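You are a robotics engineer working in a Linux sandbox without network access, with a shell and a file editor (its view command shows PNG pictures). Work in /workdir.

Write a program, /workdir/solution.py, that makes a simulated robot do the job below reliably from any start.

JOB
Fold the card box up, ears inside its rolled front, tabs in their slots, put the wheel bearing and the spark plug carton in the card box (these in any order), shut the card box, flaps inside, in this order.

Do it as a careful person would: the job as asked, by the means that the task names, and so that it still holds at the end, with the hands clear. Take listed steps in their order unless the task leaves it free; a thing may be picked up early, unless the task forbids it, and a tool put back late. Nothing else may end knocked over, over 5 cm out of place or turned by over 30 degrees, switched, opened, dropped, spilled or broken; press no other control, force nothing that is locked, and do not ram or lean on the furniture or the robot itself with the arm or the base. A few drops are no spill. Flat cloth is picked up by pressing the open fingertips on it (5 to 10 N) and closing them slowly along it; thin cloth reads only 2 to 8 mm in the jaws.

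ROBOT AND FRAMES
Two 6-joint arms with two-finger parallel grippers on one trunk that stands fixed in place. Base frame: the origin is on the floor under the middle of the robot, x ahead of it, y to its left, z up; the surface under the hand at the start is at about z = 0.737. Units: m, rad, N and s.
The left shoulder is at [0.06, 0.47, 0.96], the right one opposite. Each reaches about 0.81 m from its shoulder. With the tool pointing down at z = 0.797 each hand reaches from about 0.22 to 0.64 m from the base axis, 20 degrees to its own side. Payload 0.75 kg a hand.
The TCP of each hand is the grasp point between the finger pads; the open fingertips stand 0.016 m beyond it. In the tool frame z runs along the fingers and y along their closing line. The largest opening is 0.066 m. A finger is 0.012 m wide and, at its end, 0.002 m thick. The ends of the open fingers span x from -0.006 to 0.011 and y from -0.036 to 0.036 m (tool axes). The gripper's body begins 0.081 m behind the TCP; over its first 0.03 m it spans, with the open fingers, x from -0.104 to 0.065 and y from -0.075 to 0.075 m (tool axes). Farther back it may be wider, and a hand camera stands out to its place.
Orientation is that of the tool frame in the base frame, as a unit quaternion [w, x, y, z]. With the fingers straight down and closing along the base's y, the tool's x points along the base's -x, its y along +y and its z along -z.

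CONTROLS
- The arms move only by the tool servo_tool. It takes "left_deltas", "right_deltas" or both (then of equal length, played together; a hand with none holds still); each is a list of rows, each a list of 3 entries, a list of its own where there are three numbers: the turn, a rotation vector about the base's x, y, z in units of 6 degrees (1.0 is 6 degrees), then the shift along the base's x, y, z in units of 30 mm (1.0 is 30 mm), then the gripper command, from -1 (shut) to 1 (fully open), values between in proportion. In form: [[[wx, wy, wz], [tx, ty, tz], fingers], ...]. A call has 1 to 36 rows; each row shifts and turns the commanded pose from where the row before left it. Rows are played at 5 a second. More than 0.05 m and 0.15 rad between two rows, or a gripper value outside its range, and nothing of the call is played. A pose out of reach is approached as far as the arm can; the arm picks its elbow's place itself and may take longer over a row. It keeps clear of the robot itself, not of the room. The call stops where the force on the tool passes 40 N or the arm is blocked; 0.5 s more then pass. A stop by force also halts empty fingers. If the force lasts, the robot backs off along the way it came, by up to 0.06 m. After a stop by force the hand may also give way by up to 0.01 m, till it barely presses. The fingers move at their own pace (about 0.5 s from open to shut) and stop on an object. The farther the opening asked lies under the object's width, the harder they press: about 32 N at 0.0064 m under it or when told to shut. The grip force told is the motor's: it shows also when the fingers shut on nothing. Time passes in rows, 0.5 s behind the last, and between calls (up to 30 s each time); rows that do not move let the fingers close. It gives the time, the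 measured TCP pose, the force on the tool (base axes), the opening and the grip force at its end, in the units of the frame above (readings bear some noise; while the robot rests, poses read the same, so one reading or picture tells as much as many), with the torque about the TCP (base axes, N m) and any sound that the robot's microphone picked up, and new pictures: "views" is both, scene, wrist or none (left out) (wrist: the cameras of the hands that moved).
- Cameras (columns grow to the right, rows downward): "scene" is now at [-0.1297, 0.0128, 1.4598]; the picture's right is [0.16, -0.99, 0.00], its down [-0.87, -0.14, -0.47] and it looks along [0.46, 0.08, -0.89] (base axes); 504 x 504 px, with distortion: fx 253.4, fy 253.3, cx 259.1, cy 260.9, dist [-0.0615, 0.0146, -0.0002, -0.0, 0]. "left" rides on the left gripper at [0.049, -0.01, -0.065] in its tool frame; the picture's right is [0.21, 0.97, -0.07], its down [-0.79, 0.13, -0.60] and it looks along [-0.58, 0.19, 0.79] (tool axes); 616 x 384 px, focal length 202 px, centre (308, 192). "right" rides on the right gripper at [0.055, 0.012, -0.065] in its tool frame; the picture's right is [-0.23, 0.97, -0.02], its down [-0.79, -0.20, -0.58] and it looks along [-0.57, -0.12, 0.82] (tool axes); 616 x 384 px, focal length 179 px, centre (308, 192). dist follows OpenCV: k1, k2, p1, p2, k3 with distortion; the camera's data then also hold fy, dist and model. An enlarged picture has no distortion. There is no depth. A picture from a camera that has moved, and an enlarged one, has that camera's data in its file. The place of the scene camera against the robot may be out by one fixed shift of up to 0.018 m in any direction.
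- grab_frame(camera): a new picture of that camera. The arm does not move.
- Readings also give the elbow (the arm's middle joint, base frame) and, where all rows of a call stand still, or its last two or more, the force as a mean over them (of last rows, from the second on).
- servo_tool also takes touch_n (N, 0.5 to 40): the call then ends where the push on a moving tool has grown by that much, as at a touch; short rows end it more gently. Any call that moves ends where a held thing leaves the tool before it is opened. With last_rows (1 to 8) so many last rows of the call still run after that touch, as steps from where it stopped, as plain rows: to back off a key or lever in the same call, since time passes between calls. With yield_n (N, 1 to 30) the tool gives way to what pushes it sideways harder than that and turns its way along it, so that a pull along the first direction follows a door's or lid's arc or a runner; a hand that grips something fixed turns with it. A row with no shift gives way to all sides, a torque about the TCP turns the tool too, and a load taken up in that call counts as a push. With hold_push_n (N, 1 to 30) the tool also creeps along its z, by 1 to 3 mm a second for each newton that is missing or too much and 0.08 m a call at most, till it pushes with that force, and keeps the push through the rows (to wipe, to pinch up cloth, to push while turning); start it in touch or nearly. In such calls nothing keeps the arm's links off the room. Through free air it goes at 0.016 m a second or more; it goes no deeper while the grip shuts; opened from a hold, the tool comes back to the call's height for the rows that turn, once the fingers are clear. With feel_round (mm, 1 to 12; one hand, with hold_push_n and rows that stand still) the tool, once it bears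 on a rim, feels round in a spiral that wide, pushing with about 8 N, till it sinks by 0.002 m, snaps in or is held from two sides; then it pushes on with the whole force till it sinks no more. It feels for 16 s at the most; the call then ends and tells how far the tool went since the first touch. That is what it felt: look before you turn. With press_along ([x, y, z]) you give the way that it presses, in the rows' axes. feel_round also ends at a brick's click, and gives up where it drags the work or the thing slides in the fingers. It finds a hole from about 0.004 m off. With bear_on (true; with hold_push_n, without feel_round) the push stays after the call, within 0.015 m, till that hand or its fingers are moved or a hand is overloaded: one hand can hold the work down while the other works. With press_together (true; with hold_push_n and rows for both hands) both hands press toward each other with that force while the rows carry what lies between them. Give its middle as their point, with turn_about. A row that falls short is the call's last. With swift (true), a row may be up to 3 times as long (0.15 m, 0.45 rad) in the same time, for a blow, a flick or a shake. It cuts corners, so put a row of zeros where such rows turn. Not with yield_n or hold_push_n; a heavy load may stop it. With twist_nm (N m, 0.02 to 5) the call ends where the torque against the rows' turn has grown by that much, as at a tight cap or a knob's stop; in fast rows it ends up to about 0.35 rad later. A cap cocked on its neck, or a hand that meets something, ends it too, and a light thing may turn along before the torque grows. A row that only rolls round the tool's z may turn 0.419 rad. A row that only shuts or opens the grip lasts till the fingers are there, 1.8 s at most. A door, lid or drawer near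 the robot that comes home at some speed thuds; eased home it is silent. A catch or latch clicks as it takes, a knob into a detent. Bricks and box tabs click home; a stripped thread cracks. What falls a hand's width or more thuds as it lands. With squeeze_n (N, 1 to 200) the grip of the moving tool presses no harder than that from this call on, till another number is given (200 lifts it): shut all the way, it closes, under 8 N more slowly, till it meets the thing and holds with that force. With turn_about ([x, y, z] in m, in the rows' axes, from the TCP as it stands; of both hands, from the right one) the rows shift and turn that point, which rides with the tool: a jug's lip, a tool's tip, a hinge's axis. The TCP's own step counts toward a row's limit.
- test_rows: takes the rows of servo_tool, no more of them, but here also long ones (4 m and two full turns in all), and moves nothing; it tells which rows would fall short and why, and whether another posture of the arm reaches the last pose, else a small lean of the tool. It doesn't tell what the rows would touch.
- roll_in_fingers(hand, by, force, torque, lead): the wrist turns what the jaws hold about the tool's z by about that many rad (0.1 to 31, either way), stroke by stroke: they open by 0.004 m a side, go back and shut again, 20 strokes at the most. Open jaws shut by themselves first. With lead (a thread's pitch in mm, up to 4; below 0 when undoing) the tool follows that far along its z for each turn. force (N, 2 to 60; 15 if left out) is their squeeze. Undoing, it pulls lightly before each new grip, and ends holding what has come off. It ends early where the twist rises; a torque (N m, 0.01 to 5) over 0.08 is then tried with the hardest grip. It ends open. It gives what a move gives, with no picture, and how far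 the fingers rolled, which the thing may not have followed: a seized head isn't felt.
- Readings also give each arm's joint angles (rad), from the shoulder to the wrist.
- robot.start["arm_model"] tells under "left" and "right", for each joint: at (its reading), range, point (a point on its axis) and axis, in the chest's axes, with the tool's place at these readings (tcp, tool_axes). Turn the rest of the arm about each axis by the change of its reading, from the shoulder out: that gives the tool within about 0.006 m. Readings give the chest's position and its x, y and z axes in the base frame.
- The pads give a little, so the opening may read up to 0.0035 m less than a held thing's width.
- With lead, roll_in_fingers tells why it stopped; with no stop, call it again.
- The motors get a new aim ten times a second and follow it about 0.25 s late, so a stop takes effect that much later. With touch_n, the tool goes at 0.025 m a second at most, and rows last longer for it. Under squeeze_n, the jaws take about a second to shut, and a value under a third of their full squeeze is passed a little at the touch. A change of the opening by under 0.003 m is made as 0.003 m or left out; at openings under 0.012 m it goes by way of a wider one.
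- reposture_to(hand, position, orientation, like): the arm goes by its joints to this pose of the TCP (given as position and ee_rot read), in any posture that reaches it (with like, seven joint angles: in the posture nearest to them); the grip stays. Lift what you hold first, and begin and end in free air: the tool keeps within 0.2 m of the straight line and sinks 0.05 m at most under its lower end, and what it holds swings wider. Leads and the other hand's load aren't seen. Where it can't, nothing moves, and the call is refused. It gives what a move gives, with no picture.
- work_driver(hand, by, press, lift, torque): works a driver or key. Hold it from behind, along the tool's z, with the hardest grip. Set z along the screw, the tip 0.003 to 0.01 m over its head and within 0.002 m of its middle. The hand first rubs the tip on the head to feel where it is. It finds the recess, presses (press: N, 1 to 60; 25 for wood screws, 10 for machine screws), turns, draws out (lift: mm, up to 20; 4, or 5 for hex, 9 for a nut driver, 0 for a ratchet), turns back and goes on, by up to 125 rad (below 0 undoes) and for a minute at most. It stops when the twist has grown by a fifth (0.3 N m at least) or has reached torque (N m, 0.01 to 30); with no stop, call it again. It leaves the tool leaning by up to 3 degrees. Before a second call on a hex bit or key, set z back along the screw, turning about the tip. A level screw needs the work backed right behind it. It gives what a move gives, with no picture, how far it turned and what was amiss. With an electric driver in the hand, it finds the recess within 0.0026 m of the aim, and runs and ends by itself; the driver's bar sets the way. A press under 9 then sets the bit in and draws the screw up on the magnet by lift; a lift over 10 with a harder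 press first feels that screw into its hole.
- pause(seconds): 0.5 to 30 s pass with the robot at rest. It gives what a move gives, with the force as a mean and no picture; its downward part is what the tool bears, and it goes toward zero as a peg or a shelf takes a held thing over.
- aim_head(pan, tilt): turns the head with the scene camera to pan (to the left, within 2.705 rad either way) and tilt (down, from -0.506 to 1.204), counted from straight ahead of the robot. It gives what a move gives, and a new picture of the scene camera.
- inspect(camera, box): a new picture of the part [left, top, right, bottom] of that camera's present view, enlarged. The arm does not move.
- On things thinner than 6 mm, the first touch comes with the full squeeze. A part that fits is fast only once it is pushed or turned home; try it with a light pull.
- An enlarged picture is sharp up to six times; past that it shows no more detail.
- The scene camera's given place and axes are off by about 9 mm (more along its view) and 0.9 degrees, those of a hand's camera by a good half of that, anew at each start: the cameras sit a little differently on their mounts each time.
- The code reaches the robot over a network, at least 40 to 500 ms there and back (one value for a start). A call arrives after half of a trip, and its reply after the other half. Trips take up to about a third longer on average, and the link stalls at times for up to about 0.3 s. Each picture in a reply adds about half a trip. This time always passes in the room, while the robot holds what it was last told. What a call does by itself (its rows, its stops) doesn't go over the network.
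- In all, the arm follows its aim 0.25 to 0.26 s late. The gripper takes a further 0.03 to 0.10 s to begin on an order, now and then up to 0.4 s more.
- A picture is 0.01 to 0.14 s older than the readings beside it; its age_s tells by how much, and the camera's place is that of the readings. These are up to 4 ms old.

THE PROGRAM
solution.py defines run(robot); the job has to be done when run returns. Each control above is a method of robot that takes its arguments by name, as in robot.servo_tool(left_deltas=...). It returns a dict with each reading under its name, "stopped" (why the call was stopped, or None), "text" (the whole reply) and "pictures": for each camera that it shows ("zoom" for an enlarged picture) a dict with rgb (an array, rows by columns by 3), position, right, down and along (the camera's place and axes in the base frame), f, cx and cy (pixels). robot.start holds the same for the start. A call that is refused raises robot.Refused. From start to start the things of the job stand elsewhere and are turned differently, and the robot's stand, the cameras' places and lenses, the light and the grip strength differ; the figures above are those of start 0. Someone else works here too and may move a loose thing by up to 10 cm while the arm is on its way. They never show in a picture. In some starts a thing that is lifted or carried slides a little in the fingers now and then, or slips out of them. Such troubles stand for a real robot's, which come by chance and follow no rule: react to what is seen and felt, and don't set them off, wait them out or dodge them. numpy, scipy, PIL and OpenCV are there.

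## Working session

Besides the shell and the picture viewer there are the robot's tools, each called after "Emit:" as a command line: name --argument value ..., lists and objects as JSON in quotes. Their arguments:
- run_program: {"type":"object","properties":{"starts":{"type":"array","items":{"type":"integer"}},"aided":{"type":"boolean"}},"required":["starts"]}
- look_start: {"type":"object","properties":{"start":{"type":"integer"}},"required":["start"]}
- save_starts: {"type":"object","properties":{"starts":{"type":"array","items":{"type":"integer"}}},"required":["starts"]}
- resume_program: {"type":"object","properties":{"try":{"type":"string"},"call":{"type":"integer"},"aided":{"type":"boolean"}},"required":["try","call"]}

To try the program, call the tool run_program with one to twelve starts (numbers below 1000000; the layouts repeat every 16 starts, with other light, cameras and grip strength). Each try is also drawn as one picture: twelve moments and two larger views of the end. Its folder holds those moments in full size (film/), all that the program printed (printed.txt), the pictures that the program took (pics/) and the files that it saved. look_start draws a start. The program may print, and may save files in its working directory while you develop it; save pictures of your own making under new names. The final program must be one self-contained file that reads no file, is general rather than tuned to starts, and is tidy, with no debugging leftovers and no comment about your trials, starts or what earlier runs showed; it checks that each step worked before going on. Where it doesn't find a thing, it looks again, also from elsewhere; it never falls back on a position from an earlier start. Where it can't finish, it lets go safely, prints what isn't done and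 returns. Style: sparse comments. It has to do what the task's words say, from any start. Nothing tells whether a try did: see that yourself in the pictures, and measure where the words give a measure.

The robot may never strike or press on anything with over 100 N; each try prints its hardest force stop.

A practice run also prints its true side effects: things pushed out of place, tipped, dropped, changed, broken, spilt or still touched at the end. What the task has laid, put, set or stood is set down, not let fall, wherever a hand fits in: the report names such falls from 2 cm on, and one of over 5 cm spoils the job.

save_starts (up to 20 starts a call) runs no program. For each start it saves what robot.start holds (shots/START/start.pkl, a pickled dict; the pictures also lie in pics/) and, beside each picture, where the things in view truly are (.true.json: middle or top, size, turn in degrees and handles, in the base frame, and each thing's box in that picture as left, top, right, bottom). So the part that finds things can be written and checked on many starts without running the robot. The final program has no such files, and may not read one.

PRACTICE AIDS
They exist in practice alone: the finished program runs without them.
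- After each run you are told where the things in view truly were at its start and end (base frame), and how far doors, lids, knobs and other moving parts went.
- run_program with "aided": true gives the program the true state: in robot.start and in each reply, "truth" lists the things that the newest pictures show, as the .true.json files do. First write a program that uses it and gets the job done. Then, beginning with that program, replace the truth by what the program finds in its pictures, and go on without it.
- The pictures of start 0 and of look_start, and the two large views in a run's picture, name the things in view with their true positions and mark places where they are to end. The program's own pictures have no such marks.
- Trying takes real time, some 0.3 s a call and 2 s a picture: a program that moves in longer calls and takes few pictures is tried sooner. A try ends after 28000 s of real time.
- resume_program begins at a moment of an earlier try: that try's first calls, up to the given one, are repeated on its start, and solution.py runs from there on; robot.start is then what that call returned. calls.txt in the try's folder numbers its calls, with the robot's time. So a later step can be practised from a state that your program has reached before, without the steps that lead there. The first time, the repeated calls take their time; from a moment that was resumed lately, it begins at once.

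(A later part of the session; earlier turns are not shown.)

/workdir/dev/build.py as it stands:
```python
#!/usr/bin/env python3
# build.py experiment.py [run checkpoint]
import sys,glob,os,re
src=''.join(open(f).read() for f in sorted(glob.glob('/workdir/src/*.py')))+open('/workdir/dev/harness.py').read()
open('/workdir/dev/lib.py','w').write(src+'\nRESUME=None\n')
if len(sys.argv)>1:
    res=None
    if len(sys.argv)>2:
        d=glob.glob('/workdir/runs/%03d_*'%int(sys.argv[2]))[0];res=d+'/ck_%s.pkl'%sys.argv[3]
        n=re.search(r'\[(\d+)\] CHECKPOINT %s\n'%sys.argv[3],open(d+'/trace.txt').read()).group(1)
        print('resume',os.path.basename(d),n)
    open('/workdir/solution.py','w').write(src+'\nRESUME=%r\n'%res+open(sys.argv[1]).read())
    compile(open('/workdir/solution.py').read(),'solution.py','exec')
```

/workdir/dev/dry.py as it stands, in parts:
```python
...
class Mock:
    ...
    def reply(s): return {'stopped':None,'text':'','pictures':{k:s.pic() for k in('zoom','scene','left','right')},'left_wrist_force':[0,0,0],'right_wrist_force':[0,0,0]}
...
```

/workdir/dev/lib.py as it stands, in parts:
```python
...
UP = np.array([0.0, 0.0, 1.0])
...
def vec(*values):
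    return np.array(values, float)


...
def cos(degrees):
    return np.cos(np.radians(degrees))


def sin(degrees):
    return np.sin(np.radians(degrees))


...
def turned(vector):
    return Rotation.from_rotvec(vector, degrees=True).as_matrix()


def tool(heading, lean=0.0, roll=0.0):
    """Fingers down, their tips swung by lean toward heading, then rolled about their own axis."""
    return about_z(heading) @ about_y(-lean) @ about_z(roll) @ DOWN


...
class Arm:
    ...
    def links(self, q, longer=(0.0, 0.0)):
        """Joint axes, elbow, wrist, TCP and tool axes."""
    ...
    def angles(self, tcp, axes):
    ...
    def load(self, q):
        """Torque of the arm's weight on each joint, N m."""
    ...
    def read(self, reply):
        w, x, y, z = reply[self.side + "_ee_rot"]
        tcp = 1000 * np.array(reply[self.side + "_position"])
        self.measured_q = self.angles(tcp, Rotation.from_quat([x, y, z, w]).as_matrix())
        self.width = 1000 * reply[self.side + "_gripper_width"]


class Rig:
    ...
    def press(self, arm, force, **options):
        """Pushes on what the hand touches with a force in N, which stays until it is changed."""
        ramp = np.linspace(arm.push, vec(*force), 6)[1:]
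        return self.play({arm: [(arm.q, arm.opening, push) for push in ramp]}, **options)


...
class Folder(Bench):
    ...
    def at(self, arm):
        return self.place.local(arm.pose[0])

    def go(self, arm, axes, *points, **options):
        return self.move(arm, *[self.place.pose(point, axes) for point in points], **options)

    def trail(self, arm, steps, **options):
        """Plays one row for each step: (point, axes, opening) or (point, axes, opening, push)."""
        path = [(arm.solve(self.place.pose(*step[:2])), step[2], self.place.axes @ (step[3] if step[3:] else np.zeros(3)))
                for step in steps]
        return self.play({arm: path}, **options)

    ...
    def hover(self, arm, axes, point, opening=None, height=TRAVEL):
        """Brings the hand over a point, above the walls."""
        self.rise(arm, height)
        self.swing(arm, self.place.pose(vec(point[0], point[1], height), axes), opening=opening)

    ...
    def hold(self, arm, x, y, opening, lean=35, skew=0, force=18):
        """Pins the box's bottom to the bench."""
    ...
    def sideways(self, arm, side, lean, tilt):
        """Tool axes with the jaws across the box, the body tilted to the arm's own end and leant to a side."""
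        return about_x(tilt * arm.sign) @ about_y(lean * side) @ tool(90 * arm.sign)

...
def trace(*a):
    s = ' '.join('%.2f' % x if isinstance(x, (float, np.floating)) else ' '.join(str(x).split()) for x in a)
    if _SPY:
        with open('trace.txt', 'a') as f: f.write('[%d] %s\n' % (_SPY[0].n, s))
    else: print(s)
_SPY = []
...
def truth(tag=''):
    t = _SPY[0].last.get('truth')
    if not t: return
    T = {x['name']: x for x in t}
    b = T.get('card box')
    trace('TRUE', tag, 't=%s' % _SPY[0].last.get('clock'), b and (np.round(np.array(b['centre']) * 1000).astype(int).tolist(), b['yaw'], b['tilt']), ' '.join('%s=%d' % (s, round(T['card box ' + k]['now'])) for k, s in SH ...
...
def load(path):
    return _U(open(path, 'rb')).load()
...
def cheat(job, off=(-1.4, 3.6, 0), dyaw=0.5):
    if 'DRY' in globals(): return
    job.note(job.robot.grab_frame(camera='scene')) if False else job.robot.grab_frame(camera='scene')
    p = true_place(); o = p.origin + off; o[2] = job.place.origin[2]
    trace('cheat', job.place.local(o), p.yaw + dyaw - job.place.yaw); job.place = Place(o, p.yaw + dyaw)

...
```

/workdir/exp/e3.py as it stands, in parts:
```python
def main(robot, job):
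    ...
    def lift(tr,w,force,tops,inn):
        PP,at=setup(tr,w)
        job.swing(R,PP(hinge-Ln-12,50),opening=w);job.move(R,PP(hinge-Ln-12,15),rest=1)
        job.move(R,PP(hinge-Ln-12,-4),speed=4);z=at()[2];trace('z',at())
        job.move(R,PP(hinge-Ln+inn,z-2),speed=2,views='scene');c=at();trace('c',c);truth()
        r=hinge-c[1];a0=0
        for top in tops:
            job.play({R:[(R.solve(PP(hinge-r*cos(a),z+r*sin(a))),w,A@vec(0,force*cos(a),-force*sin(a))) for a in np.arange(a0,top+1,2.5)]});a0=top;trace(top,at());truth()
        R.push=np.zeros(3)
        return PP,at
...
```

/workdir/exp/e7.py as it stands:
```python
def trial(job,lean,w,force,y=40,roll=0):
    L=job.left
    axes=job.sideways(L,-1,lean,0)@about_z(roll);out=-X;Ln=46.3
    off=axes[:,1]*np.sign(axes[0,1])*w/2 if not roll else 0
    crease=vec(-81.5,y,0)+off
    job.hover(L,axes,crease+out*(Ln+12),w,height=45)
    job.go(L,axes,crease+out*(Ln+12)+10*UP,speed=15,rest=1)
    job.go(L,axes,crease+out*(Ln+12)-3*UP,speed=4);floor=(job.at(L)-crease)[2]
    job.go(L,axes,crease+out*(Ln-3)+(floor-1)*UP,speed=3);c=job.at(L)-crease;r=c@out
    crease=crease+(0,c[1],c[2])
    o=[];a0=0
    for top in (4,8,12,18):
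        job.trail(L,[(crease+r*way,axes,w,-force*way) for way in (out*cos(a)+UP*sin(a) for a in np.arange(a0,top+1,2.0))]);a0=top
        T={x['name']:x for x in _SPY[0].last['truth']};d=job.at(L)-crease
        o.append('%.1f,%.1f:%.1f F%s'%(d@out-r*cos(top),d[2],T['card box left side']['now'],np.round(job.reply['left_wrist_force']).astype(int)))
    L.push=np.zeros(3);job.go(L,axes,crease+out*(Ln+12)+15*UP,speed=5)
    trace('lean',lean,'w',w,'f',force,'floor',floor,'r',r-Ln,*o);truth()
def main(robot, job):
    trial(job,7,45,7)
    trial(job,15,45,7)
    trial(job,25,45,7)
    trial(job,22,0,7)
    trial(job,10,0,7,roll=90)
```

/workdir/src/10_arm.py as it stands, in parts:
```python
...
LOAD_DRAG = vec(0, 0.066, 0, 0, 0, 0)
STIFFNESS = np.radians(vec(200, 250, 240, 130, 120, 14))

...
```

```bash
cd /workdir && python3 - <<'EOF'
s=open('exp/e7.py').read()
s=s.replace("y=40,roll=0):","tops=(20,),step=2.,y=40,roll=0):").replace("in (4,8,12,18):","in tops:").replace("top+1,2.0","top+.1,step")
s=s[:s.index("def main")]+'''def main(robot, job):
    job.press(job.right,(0,0,-27))
    trial(job,7,45,7,step=4)
    trial(job,15,0,7,step=4)
    trial(job,7,45,13,tops=(5,10,15,20))
    trial(job,15,0,13,tops=(5,10,15,20,25,30))
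'''
open('exp/e7.py','w').write(s)
EOF
python3 dev/build.py exp/e7.py 16 pre
```

```text
resume 016_start12 74
```

Emit:
resume_program --try "016_start12" --call 74 --aided true

```text
start 12: the program ran to its end; ended at 236 s after 37 calls; force stops 0; side effects: parts box is still touched; picture: runs/018_start12/film.png
truly, at the start (base frame, m): card box middle [0.394, 0.09, 0.749], turned -7.0 degrees; wheel bearing middle [0.288, -0.126, 0.756], turned -68.0 degrees; card box inside top [0.395, 0.092, 0.751], turned -7.0 degrees; spark plug carton middle [0.56, -0.132, 0.758], turned -9.0 degrees; card box left side middle [0.29, 0.104, 0.749], turned to -0.0 degrees (shut 90.0, open 0.0); card box left back ear middle [0.302, 0.198, 0.749], turned to 0.0 degrees (shut 90.0, open 0.0); card box back wall middle [0.407, 0.185, 0.749], turned to -0.0 degrees (shut 90.0, open 0.0); card box left front ear middle [0.277, 0.007, 0.749], turned to -0.0 degrees (shut 90.0, open 0.0); card box front wall middle [0.382, -0.005, 0.749], turned to -0.0 degrees (shut 90.0, open 0.0); card box wall top middle [0.379, -0.032, 0.749], turned to -0.0 degrees (shut 90.0, open 0.0); card box inner wall middle [0.375, -0.059, 0.749], turned to 0.0 degrees (shut 90.0, open 0.0); card box right side middle [0.499, 0.076, 0.749], turned to -0.0 degrees (shut 90.0, open 0.0); card box left lid wing middle [0.324, 0.29, 0.749], turned to 0.0 degrees (shut 90.0, open 0.0); card box lid middle [0.418, 0.275, 0.749], turned to -0.0 degrees (shut 90.0, open 0.0); card box right back ear middle [0.511, 0.171, 0.749], turned to 0.0 degrees (shut 90.0, open 0.0); card box right front ear middle [0.487, -0.02, 0.749], turned to -0.0 degrees (shut 90.0, open 0.0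)
truly, at the end (base frame, m): card box middle [0.42, 0.077, 0.749], turned -8.0 degrees; wheel bearing middle [0.288, -0.126, 0.756], turned -68.0 degrees; card box inside top [0.421, 0.078, 0.751], turned -8.0 degrees; spark plug carton middle [0.56, -0.132, 0.758], turned -9.0 degrees; card box front wall middle [0.407, -0.018, 0.749], turned to 0.1 degrees (shut 90.0, open 0.0); card box left side middle [0.316, 0.091, 0.75], turned to 0.9 degrees (shut 90.0, open 0.0); card box wall top middle [0.403, -0.045, 0.749], turned to -0.0 degrees (shut 90.0, open 0.0); card box left back ear middle [0.329, 0.186, 0.75], turned to 0.0 degrees (shut 90.0, open 0.0); card box right front ear middle [0.511, -0.035, 0.749], turned to -0.0 degrees (shut 90.0, open 0.0); card box right side middle [0.525, 0.062, 0.749], turned to 0.0 degrees (shut 90.0, open 0.0); card box inner wall middle [0.399, -0.072, 0.749], turned to -0.0 degrees (shut 90.0, open 0.0); card box left front ear middle [0.302, -0.005, 0.75], turned to 0.0 degrees (shut 90.0, open 0.0); card box back wall middle [0.434, 0.171, 0.749], turned to 0.0 degrees (shut 90.0, open 0.0); card box left lid wing middle [0.353, 0.277, 0.75], turned to 0.6 degrees (shut 90.0, open 0.0); card box right back ear middle [0.538, 0.156, 0.749], turned to 0.0 degrees (shut 90.0, open 0.0); card box lid middle [0.446, 0.261, 0.749], turned to -0.0 degrees (shut 90.0, open 0.0)
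truly, parts that move: card box left side turns from 90 (shut) to 0 (open) degrees: -0 at the start, -0 to 11 on the way, 0.9 at the end; card box left back ear turns from 90 (shut) to 0 (open) degrees: 0 at the start, 0 to 0 on the way, 0 at the end; card box back wall turns from 90 (shut) to 0 (open) degrees: -0 at the start, -0 to -0 on the way, 0 at the end; card box left front ear turns from 90 (shut) to 0 (open) degrees: -0 at the start, -0 to -0 on the way, 0 at the end; card box front wall turns from 90 (shut) to 0 (open) degrees: -0 at the start, -0 to 0.1 on the way, 0.1 at the end; card box wall top turns from 90 (shut) to 0 (open) degrees: -0 at the start, -0 to -0 on the way, -0 at the end; card box inner wall turns from 90 (shut) to 0 (open) degrees: 0 at the start, 0 to 0 on the way, -0 at the end; card box right side turns from 90 (shut) to 0 (open) degrees: -0 at the start, -0 to -0 on the way, 0 at the end
```

```bash
cd /workdir && ./t
```

```text
/workdir/runs/018_start12 04_13:04
[82] lean 7 w 45 f 7 floor 0.60 r 0.49 -5.8,18.4:-0.0 F[ 0 -1 -7]
[82]  ([420, 77, 749], -8.0, 0) 
[89] lean 15 w 0 f 7 floor 0.55 r 1.63 -4.0,18.6:0.7 F[-1 1 -8]
[89]  ([420, 77, 749], -8.0, 0) nS=1
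[99] lean 7 w 45 f 13 floor 0.67 r 0.26 -0.7,0.4:0.8 F[-11 8 -8] -0.3,2.7:3.4 F[-10 5 -9] 0.3,6.0:7.4 F[ -8 4 -10] 1.2,8.8:11.0 F[ -8 3 -10]
[99]  ([420, 77, 749], -8.0, 0) 
[111] lean 15 w 0 f 13 floor 0.75 r 1.80 -0.5,1.3:1.3 F[-10 5 -9] -0.1,3.7:4.1 F[-9 4 -9] -9.5,15.4:0.9 F[-1 1 -8] -8.9,19.2:0.9 F[ 1 -2 -7] -7.9,21.3:0.9 F[-1 1 -7] -7.3,25.5:0.9 F[ 1 -1 -7]
[111]  ([420, 77, 749], -8.0, 0) nS=1
[111] end ([420, 77, 749], -8.0, 0) nS=1
```

```bash
cd /workdir && cat > exp/e7.py <<'EOF'
def trial(job,name,axes,crease,out,Ln,w,force,tops,step=2.5):
    L=job.left
    crease=crease-axes[:,1]*np.sign(axes[:,1]@out)*w/2
    job.hover(L,axes,crease+out*(Ln+10),w,height=60)
    job.go(L,axes,crease+out*(Ln+10)+10*UP,speed=15,rest=1)
    job.go(L,axes,crease+out*(Ln+10)-3*UP,speed=4);floor=(job.at(L)-crease)[2]
    job.go(L,axes,crease+out*(Ln-3)+(floor-1)*UP,speed=3,views='scene');c=job.at(L)-crease;r=c@out
    crease=crease+c-r*out
    o=[];a0=0
    for top in tops:
        job.trail(L,[(crease+r*way,axes,w,-force*way+2*UP) for way in (out*cos(a)+UP*sin(a) for a in np.arange(a0,top+.1,step))]);a0=top
        T={x['name']:x for x in _SPY[0].last['truth']};d=job.at(L)-crease
        o.append('%.1f,%.1f:%.1f F%s'%(np.hypot(d@out,d[2])-r,np.degrees(np.arctan2(d[2],d@out)),T.get('card box '+name,{'now':-9})['now'],np.round(job.reply['left_wrist_force']).astype(int)))
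    truth()
    L.push=np.zeros(3);job.go(L,axes,crease+out*(Ln+12)+d[2]*UP,speed=5)
    trace(name,'f',force,'floor',floor,'r',r-Ln,*o);truth()
def main(robot, job):
    L,R=job.arms
    job.press(R,(0,0,-27))
    for i in range(2): trial(job,'left side',job.sideways(L,-1,9,0),vec(-81.5,40,0),-X,46.3,64,13,(5,10,15,20,30))
    job.hover(L,tool(-90),(-100,180));job.hold(R,0,20,60,skew=25,force=25);cheat(job)
    for i in range(2): trial(job,'left lid wing',job.sideways(L,-1,9,-5),vec(-77,182,0),-X,38.6,64,10,(5,10,15,20,30))
    cheat(job)
    for i in range(2): trial(job,'lid flap',tool(-90,9,90),vec(0,252,0),Y,38.8,64,10,(5,10,15,20,30))
EOF
python3 dev/build.py exp/e7.py 16 pre
```

```text
resume 016_start12 74
```

Emit:
resume_program --try "016_start12" --call 74 --aided true

```text
start 12: the program ran to its end; ended at 299 s after 76 calls; force stops 0; side effects: parts box is still touched; picture: runs/019_start12/film.png
truly, at the start (base frame, m): card box middle [0.394, 0.09, 0.749], turned -7.0 degrees; wheel bearing middle [0.288, -0.126, 0.756], turned -68.0 degrees; card box inside top [0.395, 0.092, 0.751], turned -7.0 degrees; spark plug carton middle [0.56, -0.132, 0.758], turned -9.0 degrees; card box left side middle [0.29, 0.104, 0.749], turned to -0.0 degrees (shut 90.0, open 0.0); card box left back ear middle [0.302, 0.198, 0.749], turned to 0.0 degrees (shut 90.0, open 0.0); card box back wall middle [0.407, 0.185, 0.749], turned to -0.0 degrees (shut 90.0, open 0.0); card box left front ear middle [0.277, 0.007, 0.749], turned to -0.0 degrees (shut 90.0, open 0.0); card box front wall middle [0.382, -0.005, 0.749], turned to -0.0 degrees (shut 90.0, open 0.0); card box wall top middle [0.379, -0.032, 0.749], turned to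 -0.0 degrees (shut 90.0, open 0.0); card box inner wall middle [0.375, -0.059, 0.749], turned to 0.0 degrees (shut 90.0, open 0.0); card box right side middle [0.499, 0.076, 0.749], turned to -0.0 degrees (shut 90.0, open 0.0); card box left lid wing middle [0.324, 0.29, 0.749], turned to 0.0 degrees (shut 90.0, open 0.0); card box lid middle [0.418, 0.275, 0.749], turned to -0.0 degrees (shut 90.0, open 0.0); card box right back ear middle [0.511, 0.171, 0.749], turned to 0.0 degrees (shut 90.0, open 0.0); card box right front ear middle [0.487, -0.02, 0.749], turned to -0.0 degrees (shut 90.0, open 0.0)
truly, at the end (base frame, m): card box middle [0.42, 0.073, 0.749], turned -9.0 degrees; wheel bearing middle [0.288, -0.126, 0.756], turned -68.0 degrees; card box inside top [0.421, 0.075, 0.751], turned -9.0 degrees; spark plug carton middle [0.56, -0.132, 0.758], turned -9.0 degrees; card box lid flap middle [0.464, 0.342, 0.749], turned to -0.0 degrees (shut 90.0, open 0.0); card box back wall middle [0.436, 0.168, 0.749], turned to 0.0 degrees (shut 90.0, open 0.0); card box lid middle [0.45, 0.257, 0.749], turned to -0.0 degrees (shut 90.0, open 0.0); card box left side middle [0.316, 0.09, 0.749], turned to 0.0 degrees (shut 90.0, open 0.0); card box right side middle [0.525, 0.056, 0.749], turned to 0.0 degrees (shut 90.0, open 0.0); card box front wall middle [0.405, -0.021, 0.749], turned to 0.0 degrees (shut 90.0, open 0.0); card box right lid wing middle [0.545, 0.245, 0.749], turned to 0.1 degrees (shut 90.0, open 0.0); card box left back ear middle [0.332, 0.184, 0.749], turned to 0.0 degrees (shut 90.0, open 0.0); card box right back ear middle [0.54, 0.15, 0.749], turned to 0.0 degrees (shut 90.0, open 0.0); card box left lid wing middle [0.357, 0.275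, 0.75], turned to 1.1 degrees (shut 90.0, open 0.0); card box wall top middle [0.401, -0.048, 0.749], turned to -0.0 degrees (shut 90.0, open 0.0); card box left front ear middle [0.301, -0.006, 0.749], turned to 0.0 degrees (shut 90.0, open 0.0)
truly, parts that move: card box left side turns from 90 (shut) to 0 (open) degrees: -0 at the start, -0 to 12.6 on the way, 0 at the end; card box left back ear turns from 90 (shut) to 0 (open) degrees: 0 at the start, 0 to 0 on the way, 0 at the end; card box back wall turns from 90 (shut) to 0 (open) degrees: -0 at the start, -0 to 6.8 on the way, 0 at the end; card box left front ear turns from 90 (shut) to 0 (open) degrees: -0 at the start, -0 to -0 on the way, 0 at the end; card box front wall turns from 90 (shut) to 0 (open) degrees: -0 at the start, -0 to 0.1 on the way, 0 at the end; card box wall top turns from 90 (shut) to 0 (open) degrees: -0 at the start, -0 to -0 on the way, -0 at the end; card box inner wall turns from 90 (shut) to 0 (open) degrees: 0 at the start, 0 to 0 on the way, -0 at the end; card box right side turns from 90 (shut) to 0 (open) degrees: -0 at the start, -0 to -0 on the way, 0 at the end
```

```bash
cd /workdir && ./t
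```

```text
/workdir/runs/019_start12 04_13:08
[85]  ([421, 77, 749], -8.0, 0) 
[86] left side f 13 floor 0.68 r 0.58 -1.4,2.9:2.6 F[-9 2 -7] -1.3,6.0:5.8 F[-11 7 -10] -1.5,10.2:9.7 F[-11 4 -10] -1.4,13.1:12.4 F[ -9 2 -10] -6.1,40.2:0.0 F[ 1 0 -7]
[86]  ([420, 77, 749], -8.0, 0) 
[96]  ([421, 77, 749], -8.0, 0) 
[97] left side f 13 floor 0.85 r 0.18 -1.3,2.7:2.2 F[-11 7 -9] -1.2,6.3:5.7 F[ -9 4 -10] -1.2,10.4:9.6 F[-10 2 -10] -1.5,13.4:12.6 F[-10 3 -10] -5.7,39.1:0.0 F[ 0 -1 -7]
[97]  ([421, 77, 749], -8.0, 0) 
[105] AT hold r [ 1.7 19.5 5.1] err [ 1.7 -0.5 1.1] w 60.0
[106] cheat [-0.9 -1.9 0. ] -0.36
[115]  ([420, 74, 749], -9.0, 0) nW=1
[116] left lid wing f 10 floor 1.28 r 0.35 -0.9,3.9:0.5 F[ -2 1 -10] -2.2,8.2:0.8 F[ -8 5 -10] -2.1,13.2:2.5 F[-9 6 -9] -1.7,18.2:3.0 F[-10 3 -10] -4.8,42.9:1.1 F[-1 0 -8]
[116]  ([420, 74, 749], -9.0, 0) nW=1
[126]  ([421, 74, 749], -9.0, 0) BW=7 LID=3 nW=3
[127] left lid wing f 10 floor 0.91 r -0.76 -3.4,3.7:1.1 F[ -7 6 -10] -3.2,9.2:1.2 F[ -8 5 -10] -2.8,13.7:1.7 F[ -8 4 -10] -2.7,17.1:2.4 F[ -6 4 -10] -0.9,24.9:3.4 F[ -9 3 -11]
[127]  ([421, 74, 749], -9.0, 0) nW=1
[128] cheat [ 1.5 -1.3 0. ] -1.10
[138]  ([421, 73, 749], -9.0, 0) BW=2 LID=4 nW=1
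[139] lid flap f 10 floor -0.14 r -0.35 -0.3,3.8:0.1 F[ 2 9 -6] -0.3,9.1:0.1 F[ 0 9 -8] 0.0,12.6:0.1 F[ 4 9 -8] 0.6,16.5:0.1 F[ 7 8 -6] 2.1,25.4:0.1 F[ 9 9 -7]
[139]  ([420, 73, 749], -9.0, 0) nW=1
[149]  ([420, 73, 749], -9.0, 0) nW=1
[150] lid flap f 10 floor 0.04 r -0.40 -12.1,10.5:-0.1 F[ 0 0 -7] -12.0,20.9:-0.0 F[ 2 0 -8] -11.5,29.2:-0.0 F[ 7 -3 -8] -10.8,33.2:-0.0 F[ 5 -1 -7] -10.0,37.7:-0.0 F[-1 0 -7]
[150]  ([420, 73, 749], -9.0, 0) nW=1
[150] end ([420, 73, 749], -9.0, 0) nW=1
```

```bash
cd /workdir && cat > exp/e7.py <<'EOF'
def ang(name):
    T={x['name']:x for x in _SPY[0].last['truth']};return T.get('card box '+name,{'now':-9})['now']
def main(robot, job):
    L,R=job.arms;name='left side'
    job.press(R,(0,0,-27))
    out=-X;Ln=46.3;w=64
    def P(r,y,z,lean):
        axes=job.sideways(L,-1,lean,0)
        return vec(-81.5-r,y,z)-axes[:,1]*np.sign(axes[:,1]@out)*w/2,axes
    def go(*a,**k): p,ax=P(*a);job.go(L,ax,p,**k)
    def say(t,*a): trace(t,job.at(L)-P(*a)[0],ang(name),np.round(job.reply['left_wrist_force']).astype(int),'%.1f'%L.width)
    job.hover(L,P(Ln+10,50,0,9)[1],P(Ln+10,50,0,9)[0],w,height=60)
    go(Ln+10,50,10,9,speed=15,rest=1);go(Ln+10,50,-3,9,speed=4);go(Ln-1,50,-1,9,speed=3,views='scene')
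    def slide(y0,y1,z0,z1,l0,l1,f0,f1,n):
        job.trail(L,[(*P(Ln,y0+(y1-y0)*s,z0+(z1-z0)*s,l0+(l1-l0)*s),w,X*(f0+(f1-f0)*s)) for s in np.linspace(0,1,n)]);say('slide',Ln,y1,z1,l1)
    slide(50,20,-3,-3,9,9,8,8,10)
    slide(20,50,-3,-3,9,4,8,8,10)
    for h in (4,6):
        slide(50,50,0,h,9,9,9,9,4)
        slide(50,50,h,h,9,9,9,-4,6)
        go(Ln+4,50,-3,9,speed=3);say('down',Ln,50,0,9)
        slide(50,50,-2,-2,9,9,0,8,4)
        slide(50,20,-2,-2,9,9,8,8,10)
        slide(20,50,-2,-2,9,22,8,8,10)
        if ang(name)>2: break
    a0=0
    for top in (10,20,30,45):
        job.trail(L,[(*P(Ln*cos(a),50,Ln*sin(a),22),w,vec(cos(a),0,-sin(a))*8+3*UP) for a in np.arange(a0,top+.1,2.5)]);a0=top
        say(top,Ln*cos(top),50,Ln*sin(top),22)
    truth()
EOF
python3 dev/build.py exp/e7.py 16 pre
```

```text
resume 016_start12 74
```

Emit:
resume_program --try "016_start12" --call 74 --aided true

```text
start 12: the program ran to its end; ended at 204 s after 13 calls; force stops 1, the hardest at 40 N; side effects: parts box is still touched; parts box left side is still touched; picture: runs/020_start12/film.png
truly, at the start (base frame, m): card box middle [0.394, 0.09, 0.749], turned -7.0 degrees; wheel bearing middle [0.288, -0.126, 0.756], turned -68.0 degrees; card box inside top [0.395, 0.092, 0.751], turned -7.0 degrees; spark plug carton middle [0.56, -0.132, 0.758], turned -9.0 degrees; card box left side middle [0.29, 0.104, 0.749], turned to -0.0 degrees (shut 90.0, open 0.0); card box left back ear middle [0.302, 0.198, 0.749], turned to 0.0 degrees (shut 90.0, open 0.0); card box back wall middle [0.407, 0.185, 0.749], turned to -0.0 degrees (shut 90.0, open 0.0); card box left front ear middle [0.277, 0.007, 0.749], turned to -0.0 degrees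 (shut 90.0, open 0.0); card box front wall middle [0.382, -0.005, 0.749], turned to -0.0 degrees (shut 90.0, open 0.0); card box wall top middle [0.379, -0.032, 0.749], turned to -0.0 degrees (shut 90.0, open 0.0); card box inner wall middle [0.375, -0.059, 0.749], turned to 0.0 degrees (shut 90.0, open 0.0); card box right side middle [0.499, 0.076, 0.749], turned to -0.0 degrees (shut 90.0, open 0.0); card box left lid wing middle [0.324, 0.29, 0.749], turned to 0.0 degrees (shut 90.0, open 0.0); card box lid middle [0.418, 0.275, 0.749], turned to -0.0 degrees (shut 90.0, open 0.0); card box right back ear middle [0.511, 0.171, 0.749], turned to 0.0 degrees (shut 90.0, open 0.0); card box right front ear middle [0.487, -0.02, 0.749], turned to -0.0 degrees (shut 90.0, open 0.0)
truly, at the end (base frame, m): card box middle [0.423, 0.075, 0.749], turned -8.0 degrees; wheel bearing middle [0.288, -0.126, 0.756], turned -68.0 degrees; card box inside top [0.423, 0.076, 0.751], turned -8.0 degrees; spark plug carton middle [0.56, -0.132, 0.758], turned -9.0 degrees; card box left side middle [0.318, 0.09, 0.749], turned to -0.0 degrees (shut 90.0, open 0.0); card box front wall middle [0.409, -0.02, 0.749], turned to 0.1 degrees (shut 90.0, open 0.0); card box left back ear middle [0.332, 0.184, 0.75], turned to 0.3 degrees (shut 90.0, open 0.0); card box wall top middle [0.405, -0.047, 0.749], turned to -0.0 degrees (shut 90.0, open 0.0); card box right front ear middle [0.513, -0.037, 0.749], turned to 0.0 degrees (shut 90.0, open 0.0); card box right side middle [0.527, 0.06, 0.749], turned to 0.0 degrees (shut 90.0, open 0.0); card box inner wall middle [0.401, -0.074, 0.749], turned to -0.0 degrees (shut 90.0, open 0.0); card box back wall middle [0.436, 0.17,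 0.749], turned to 0.0 degrees (shut 90.0, open 0.0); card box left front ear middle [0.304, -0.007, 0.749], turned to 0.1 degrees (shut 90.0, open 0.0); card box left lid wing middle [0.355, 0.275, 0.75], turned to 0.6 degrees (shut 90.0, open 0.0); card box right back ear middle [0.54, 0.154, 0.749], turned to 0.0 degrees (shut 90.0, open 0.0); card box lid middle [0.449, 0.259, 0.749], turned to -0.0 degrees (shut 90.0, open 0.0)
truly, parts that move: card box left side turns from 90 (shut) to 0 (open) degrees: -0 at the start, -0 to 5 on the way, -0 at the end; card box left back ear turns from 90 (shut) to 0 (open) degrees: 0 at the start, 0 to 0.3 on the way, 0.3 at the end; card box back wall turns from 90 (shut) to 0 (open) degrees: -0 at the start, -0 to -0 on the way, 0 at the end; card box left front ear turns from 90 (shut) to 0 (open) degrees: -0 at the start, -0 to 0.1 on the way, 0.1 at the end; card box front wall turns from 90 (shut) to 0 (open) degrees: -0 at the start, -0 to 0.1 on the way, 0.1 at the end; card box wall top turns from 90 (shut) to 0 (open) degrees: -0 at the start, -0 to -0 on the way, -0 at the end; card box inner wall turns from 90 (shut) to 0 (open) degrees: 0 at the start, 0 to 0 on the way, -0 at the end; card box right side turns from 90 (shut) to 0 (open) degrees: -0 at the start, -0 to -0 on the way, 0 at the end
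```

```bash
cd /workdir && ./t
```

```text
/workdir/runs/020_start12 04_13:10
[81] slide [1.2 3.1 3.8] -0.00 [-16 22 12] 66.1
[82] slide [ 0.8 -8.9 4.1] 0.00 [ 1 -12 -7] 65.0
[83] slide [ 2.1 -4.4 2. ] 5.00 [ 2 -11 -9] 65.0
[84] slide [-5.6 -0.9 -2.3] 0.80 [1 0 3] 64.2
[85] down [-6.2 -0.6 0.5] 0.80 [ 1 2 22] 64.2
[86] slide [ 2.5 -8.3 5.7] 0.80 [-11 4 -4] 65.7
[87] TEXT ['stops so far: 1, the hardest at 40 N', 'stopped in row 9 (left hand): the force on the tool passed its limit at 40 N (the readings are from after the stop); the commanded pose is now the measured one']
[87] EXC in run main(spy, job) ~~~~^^^^^^^^^^ File "solution.py", line 818, in main slide(50,20,-2,-2,9,9,8,8,10) ~~~~~^^^^^^^^^^^^^^^^^^^^^^^^ File "solution.py", line 810, in slide job.trail(L,[(*P(Ln,y0+(y1-y0)*s,z0+(z1-z0)*s,l0+(l1-l0)*s),w,X*(f0+(f1-f0)*s)) for s in np.linspace(0,1,n)]);say('slide',Ln,y1,z1,l1) ~~~~~~~~~^^^^^^^^^^^^^^^^^^^^^^^^^^^^^^^^^^^^^^^^^^^^^^^^^^^^^^^^^^^^^^^^^^^^^^^^^^^^^^^^^^^^^^^^^^^^^^^^^^^^ File "solution.py", line 556, in trail return self.play({arm: path}, **options) ~~~~~~~~~^^^^^^^^^^^^^^^^^^^^^^^^ File "solution.py", line 264, in play raise Failed(f"a move was cut short: {reply['stopped'] or 'out of reach'}") <run_path>.Failed: a move was cut short: stopped in row 9 (left hand): the force on the tool passed its limit at 40 N (the readings are from after the stop); the commanded pose is now the measured one
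[87] end ([423, 75, 749], -8.0, 0) 
```

```bash
cd /workdir && cat > dev/a7.py <<'EOF'
import sys;sys.path.insert(0,'dev')
from lib import *
D={'left':[],'right':[]}
for run,ck in (('015','007_start12/ck_cal'),('016','015_start12/ck_flap'),('018','016_start12/ck_pre'),('019','016_start12/ck_pre'),('020','016_start12/ck_pre'),('014','012_start12/ck_under')):
    n,job=load('runs/%s.pkl'%ck)
    for n,name,kw,r in pickle.load(open('runs/%s_start12/log.pkl'%run,'rb')):
        if name!='servo_tool' or r['stopped']: continue
        for a in job.arms:
            for t,s,g in kw.get(a.side+'_deltas',[]): a.command=a.command[0]+30*vec(*s),turned(6*vec(*t))@a.command[1]
            if a.side+'_deltas' not in kw and np.random.rand()<.8: continue
            a.read(r);qc=a.angles(*a.command);q=a.measured_q
            J,e,w,tcp,ax=a.links(q);lev=(tcp-np.array([a.shoulder,a.shoulder,e,w,w,w]))/1000
            tau=-np.sum(J*(np.cross(lev,r[a.side+'_wrist_force'])+r[a.side+'_moment']),1)
            D[a.side].append((tau,qc-q,a.load(q)))
for s in D:
    A=np.array(D[s])
    for j in range(6):
        M=np.column_stack([A[:,0,j],A[:,2,j],np.ones(len(A))]);c=np.linalg.lstsq(M,A[:,1,j],rcond=None)[0]
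        print(s,j,'k %.0f sag %.3f off %.2f res %.3f range %.1f..%.1f'%(57.3/c[0],-c[1],c[2],np.std(M@c-A[:,1,j]),A[:,0,j].min(),A[:,0,j].max()))
EOF
python3 dev/a7.py
```

```text
left 0 k 172 sag -0.000 off -0.32 res 0.230 range -2.9..4.8
left 1 k 161 sag -0.005 off -1.20 res 0.642 range -6.2..10.4
left 2 k 392 sag 0.157 off 0.41 res 0.262 range -8.7..6.9
left 3 k 112 sag 0.856 off 0.15 res 0.385 range -1.7..1.6
left 4 k 457 sag 0.854 off -0.00 res 0.397 range -5.4..2.6
left 5 k 1260 sag 4.932 off -0.45 res 0.448 range -0.2..0.3
right 0 k 699 sag -0.000 off 0.02 res 0.169 range -1.1..2.8
right 1 k 252 sag 0.159 off 0.71 res 0.643 range -4.9..23.3
right 2 k 448 sag 0.041 off -0.08 res 0.238 range -5.0..17.6
right 3 k 76 sag 0.488 off 0.09 res 0.554 range -2.3..0.4
right 4 k 278 sag 0.260 off 0.13 res 0.316 range -3.4..7.2
right 5 k 57 sag 5.878 off -0.02 res 0.569 range -0.2..0.3
```

```bash
cd /workdir && sed -e "s/^for run,ck in.*/for run,ck in (('016','015_start12\/ck_flap'),):/" -e "s/            D\[a.side\].append.*/            if a.side=='left' and n>74: print(n,tau,np.round((qc-q)*100).astype(int),np.round((np.degrees(r['left_joint angles'])[[0,1,3,4,5,6]]-q)*100).astype(int))/" -e '/^for s in D/,$d' dev/a7.py > /tmp/a.py && python3 /tmp/a.py
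```

```text
75 [-0.5  1.9  1.5  0.   0.2 -0. ] [-22 -24  37 -21 -34  43] [ 2  0 -3 16 15 -7]
76 [ 0.   1.9  1.5  0.1  0.1 -0.1] [-21   1  25 -33 -46  49] [ 3  5 -9  4  8  1]
77 [ 0.2  2.4  0.8  0.1 -0.4 -0. ] [-23  -2  21 -29 -40  43] [  1   0 -13   2  14  -8]
78 [-0.3  3.1  1.1  0.  -0.3 -0. ] [-24  27  26 -51 -75  36] [ 0 -3 -7 -8 -4 -2]
79 [-0.1  0.  -2.9 -0.2 -1.3  0. ] [-67 -10 -32  29 -22 -48] [ 2  2  1  1 -4  5]
80 [-0.3  0.1 -3.  -0.3 -1.3  0. ] [-54 -13 -26 -12 -12 -18] [ 6 -4  3  1  1 -3]
81 [-0.2 -0.2 -3.9 -0.4 -1.8  0. ] [-55 -16 -18 -26 -28 -20] [-4  2  0  1 11 -6]
82 [-0.6  0.1 -3.7 -0.4 -1.8  0. ] [-70  -4 -39 -51 -28  -8] [  0   1   7 -17   4  12]
83 [-1.3  0.7 -4.2 -0.6 -2.   0.1] [-92   4 -55 -54 -36 -27] [ 3  1 -2 -6 16 -7]
84 [-1.8  1.1 -5.3 -0.9 -2.6 -0. ] [-112    8  -59  -74  -61  -28] [  7   3  -6 -11  12   2]
85 [-2.3  1.5 -6.2 -1.1 -3.2  0. ] [-133    2  -41  -95 -112  -18] [ -1  -6  13  -7 -18  12]
87 [-2.3 -3.9 -5.4 -1.1 -1.5 -0. ] [-126 -243  -45  -91  -70    2] [  6  -1  -2 -17  14  22]
88 [-2.5 -4.1 -4.5 -1.  -0.9  0. ] [-125 -282  -37  -83  -51   -2] [-2 -4  9 -7 -1  4]
89 [-2.8 -4.5 -4.  -1.  -0.5  0. ] [-127 -311  -39  -72  -32  -10] [ 0  1  0 -5  0  7]
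90 [-2.5 -4.7 -4.  -1.  -0.5  0.1] [-125 -296  -39  -78  -46   -1] [ 6 -2  6 -3  2 -1]
91 [-2.3 -4.4 -3.8 -0.9 -0.4  0. ] [-126 -295  -51  -68  -36  -14] [-1  1 -9 -2  6 -6]
92 [-0.1 -2.9 -1.8 -0.3 -0.1 -0.1] [ -39 -240  -27  -24  -10  -16] [  7   7 -15  -1  20  -1]
93 [-0.6 -2.7 -1.4 -0.3  0.2  0. ] [ -55 -251  -16   16  -24  -57] [  0  -5   2  14  -1 -26]
94 [-0.2 -3.1 -1.9 -0.3 -0.1 -0. ] [ -44 -241  -20   -6  -21  -20] [ 9  3  1 -5  6  4]
```

```bash
cd /workdir && sed -i 's/vec(200, 250, 240, 130, 120, 14)/vec(160, 250, 240, 80, 95, 14)/' src/10_arm.py && cat > exp/e7.py <<'EOF'
def ang(name):
    T={x['name']:x for x in _SPY[0].last['truth']};return T.get('card box '+name,{'now':-9})['now']
def trial(job,name,axes,crease,out,Ln,w,force,tops,step=2.5):
    L=job.left
    crease=crease-axes[:,1]*np.sign(axes[:,1]@out)*w/2
    job.hover(L,axes,crease+out*(Ln+6),w,height=60)
    job.go(L,axes,crease+out*(Ln+6)+10*UP,speed=15,rest=1)
    job.go(L,axes,crease+out*(Ln+6)-2*UP,speed=4);floor=(job.at(L)-crease)[2]
    job.go(L,axes,crease+out*(Ln-3)+(floor)*UP,speed=3,views='scene');c=job.at(L)-crease;r=c@out
    trace(c,job.reply['left_wrist_force'])
    crease=crease+c-r*out
    a0=0
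    for top in tops:
        job.trail(L,[(crease+r*(out*cos(a)+UP*sin(a)),axes,w,-force*np.interp(a,(20,45),(1,.5))*(out*cos(a)+UP*sin(a))+min(a*.4,5)*(UP*cos(a)-out*sin(a))) for a in np.arange(a0,top+.1,step)]);a0=top
        d=job.at(L)-crease
        trace(top,'%.1f,%.1f:%.1f F%s'%(np.hypot(d@out,d[2])-r,np.degrees(np.arctan2(d[2],d@out)),ang(name),np.round(job.reply['left_wrist_force']@job.place.axes).astype(int)),L.width)
    truth()
def main(robot, job):
    L,R=job.arms
    job.press(R,(0,0,-27))
    trial(job,'left side',job.sideways(L,-1,9,0),vec(-81.5,40,0),-X,46.3,60,16,(5,10,15,20,25,30,35,40,50))
EOF
python3 dev/build.py exp/e7.py 16 pre
```

```text
resume 016_start12 74
```

Emit:
resume_program --try "016_start12" --call 74 --aided true

```text
start 12: the program ran to its end; ended at 202 s after 15 calls; force stops 0; side effects: parts box is still touched; picture: runs/021_start12/film.png
truly, at the start (base frame, m): card box middle [0.394, 0.09, 0.749], turned -7.0 degrees; wheel bearing middle [0.288, -0.126, 0.756], turned -68.0 degrees; card box inside top [0.395, 0.092, 0.751], turned -7.0 degrees; spark plug carton middle [0.56, -0.132, 0.758], turned -9.0 degrees; card box left side middle [0.29, 0.104, 0.749], turned to -0.0 degrees (shut 90.0, open 0.0); card box left back ear middle [0.302, 0.198, 0.749], turned to 0.0 degrees (shut 90.0, open 0.0); card box back wall middle [0.407, 0.185, 0.749], turned to -0.0 degrees (shut 90.0, open 0.0); card box left front ear middle [0.277, 0.007, 0.749], turned to -0.0 degrees (shut 90.0, open 0.0); card box front wall middle [0.382, -0.005, 0.749], turned to -0.0 degrees (shut 90.0, open 0.0); card box wall top middle [0.379, -0.032, 0.749], turned to -0.0 degrees (shut 90.0, open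 0.0); card box inner wall middle [0.375, -0.059, 0.749], turned to 0.0 degrees (shut 90.0, open 0.0); card box right side middle [0.499, 0.076, 0.749], turned to -0.0 degrees (shut 90.0, open 0.0); card box left lid wing middle [0.324, 0.29, 0.749], turned to 0.0 degrees (shut 90.0, open 0.0); card box lid middle [0.418, 0.275, 0.749], turned to -0.0 degrees (shut 90.0, open 0.0); card box right back ear middle [0.511, 0.171, 0.749], turned to 0.0 degrees (shut 90.0, open 0.0); card box right front ear middle [0.487, -0.02, 0.749], turned to -0.0 degrees (shut 90.0, open 0.0)
truly, at the end (base frame, m): card box middle [0.424, 0.075, 0.749], turned -9.0 degrees; wheel bearing middle [0.288, -0.126, 0.756], turned -68.0 degrees; card box inside top [0.424, 0.076, 0.751], turned -9.0 degrees; spark plug carton middle [0.56, -0.132, 0.758], turned -9.0 degrees; card box front wall middle [0.409, -0.02, 0.749], turned to 0.1 degrees (shut 90.0, open 0.0); card box left side middle [0.32, 0.091, 0.749], turned to -0.0 degrees (shut 90.0, open 0.0); card box wall top middle [0.405, -0.047, 0.749], turned to -0.0 degrees (shut 90.0, open 0.0); card box left back ear middle [0.335, 0.185, 0.749], turned to 0.0 degrees (shut 90.0, open 0.0); card box right front ear middle [0.513, -0.038, 0.749], turned to 0.0 degrees (shut 90.0, open 0.0); card box right side middle [0.529, 0.058, 0.749], turned to 0.0 degrees (shut 90.0, open 0.0); card box inner wall middle [0.401, -0.073, 0.75], turned to -0.0 degrees (shut 90.0, open 0.0); card box back wall middle [0.439, 0.169, 0.749], turned to 0.0 degrees (shut 90.0, open 0.0); card box left front ear middle [0.305, -0.005, 0.749], turned to 0.0 degrees (shut 90.0, open 0.0); card box right back ear middle [0.543, 0.152, 0.749],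 turned to 0.0 degrees (shut 90.0, open 0.0); card box left lid wing middle [0.36, 0.277, 0.75], turned to 0.6 degrees (shut 90.0, open 0.0); card box lid middle [0.453, 0.259, 0.749], turned to -0.0 degrees (shut 90.0, open 0.0)
truly, parts that move: card box left side turns from 90 (shut) to 0 (open) degrees: -0 at the start, -0 to 7.1 on the way, -0 at the end; card box left back ear turns from 90 (shut) to 0 (open) degrees: 0 at the start, 0 to 0 on the way, 0 at the end; card box back wall turns from 90 (shut) to 0 (open) degrees: -0 at the start, -0 to -0 on the way, 0 at the end; card box left front ear turns from 90 (shut) to 0 (open) degrees: -0 at the start, -0 to -0 on the way, 0 at the end; card box front wall turns from 90 (shut) to 0 (open) degrees: -0 at the start, -0 to 0.1 on the way, 0.1 at the end; card box wall top turns from 90 (shut) to 0 (open) degrees: -0 at the start, -0 to -0 on the way, -0 at the end; card box inner wall turns from 90 (shut) to 0 (open) degrees: 0 at the start, 0 to 0 on the way, -0 at the end; card box right side turns from 90 (shut) to 0 (open) degrees: -0 at the start, -0 to -0 on the way, 0 at the end
```

```bash
cd /workdir && ./t
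```

```text
/workdir/runs/021_start12 04_13:12
[80] [-47.1 -3.5 1.1] [-8.7, 7.5, 4.6]
[81] 5 -4.5,2.1:1.2 F[-15 7 -9] 63.10
[82] 10 -6.2,9.3:7.1 F[-14 5 -10] 62.70
[83] 15 -13.8,44.6:-0.0 F[-1 0 -7] 60.00
[84] 20 -13.1,48.9:-0.0 F[ 1 -1 -7] 60.00
[85] 25 -11.0,51.5:-0.0 F[-1 1 -8] 60.00
[86] 30 -9.5,51.3:-0.0 F[ 0 0 -6] 60.00
[87] 35 -6.3,55.0:-0.0 F[-1 0 -7] 60.00
[88] 40 -4.4,56.9:-0.0 F[-1 0 -7] 60.00
[89] 50 -1.4,64.3:-0.0 F[ 0 1 -6] 60.00
[89]  ([424, 75, 749], -9.0, 0) 
[89] end ([424, 75, 749], -9.0, 0) 
```

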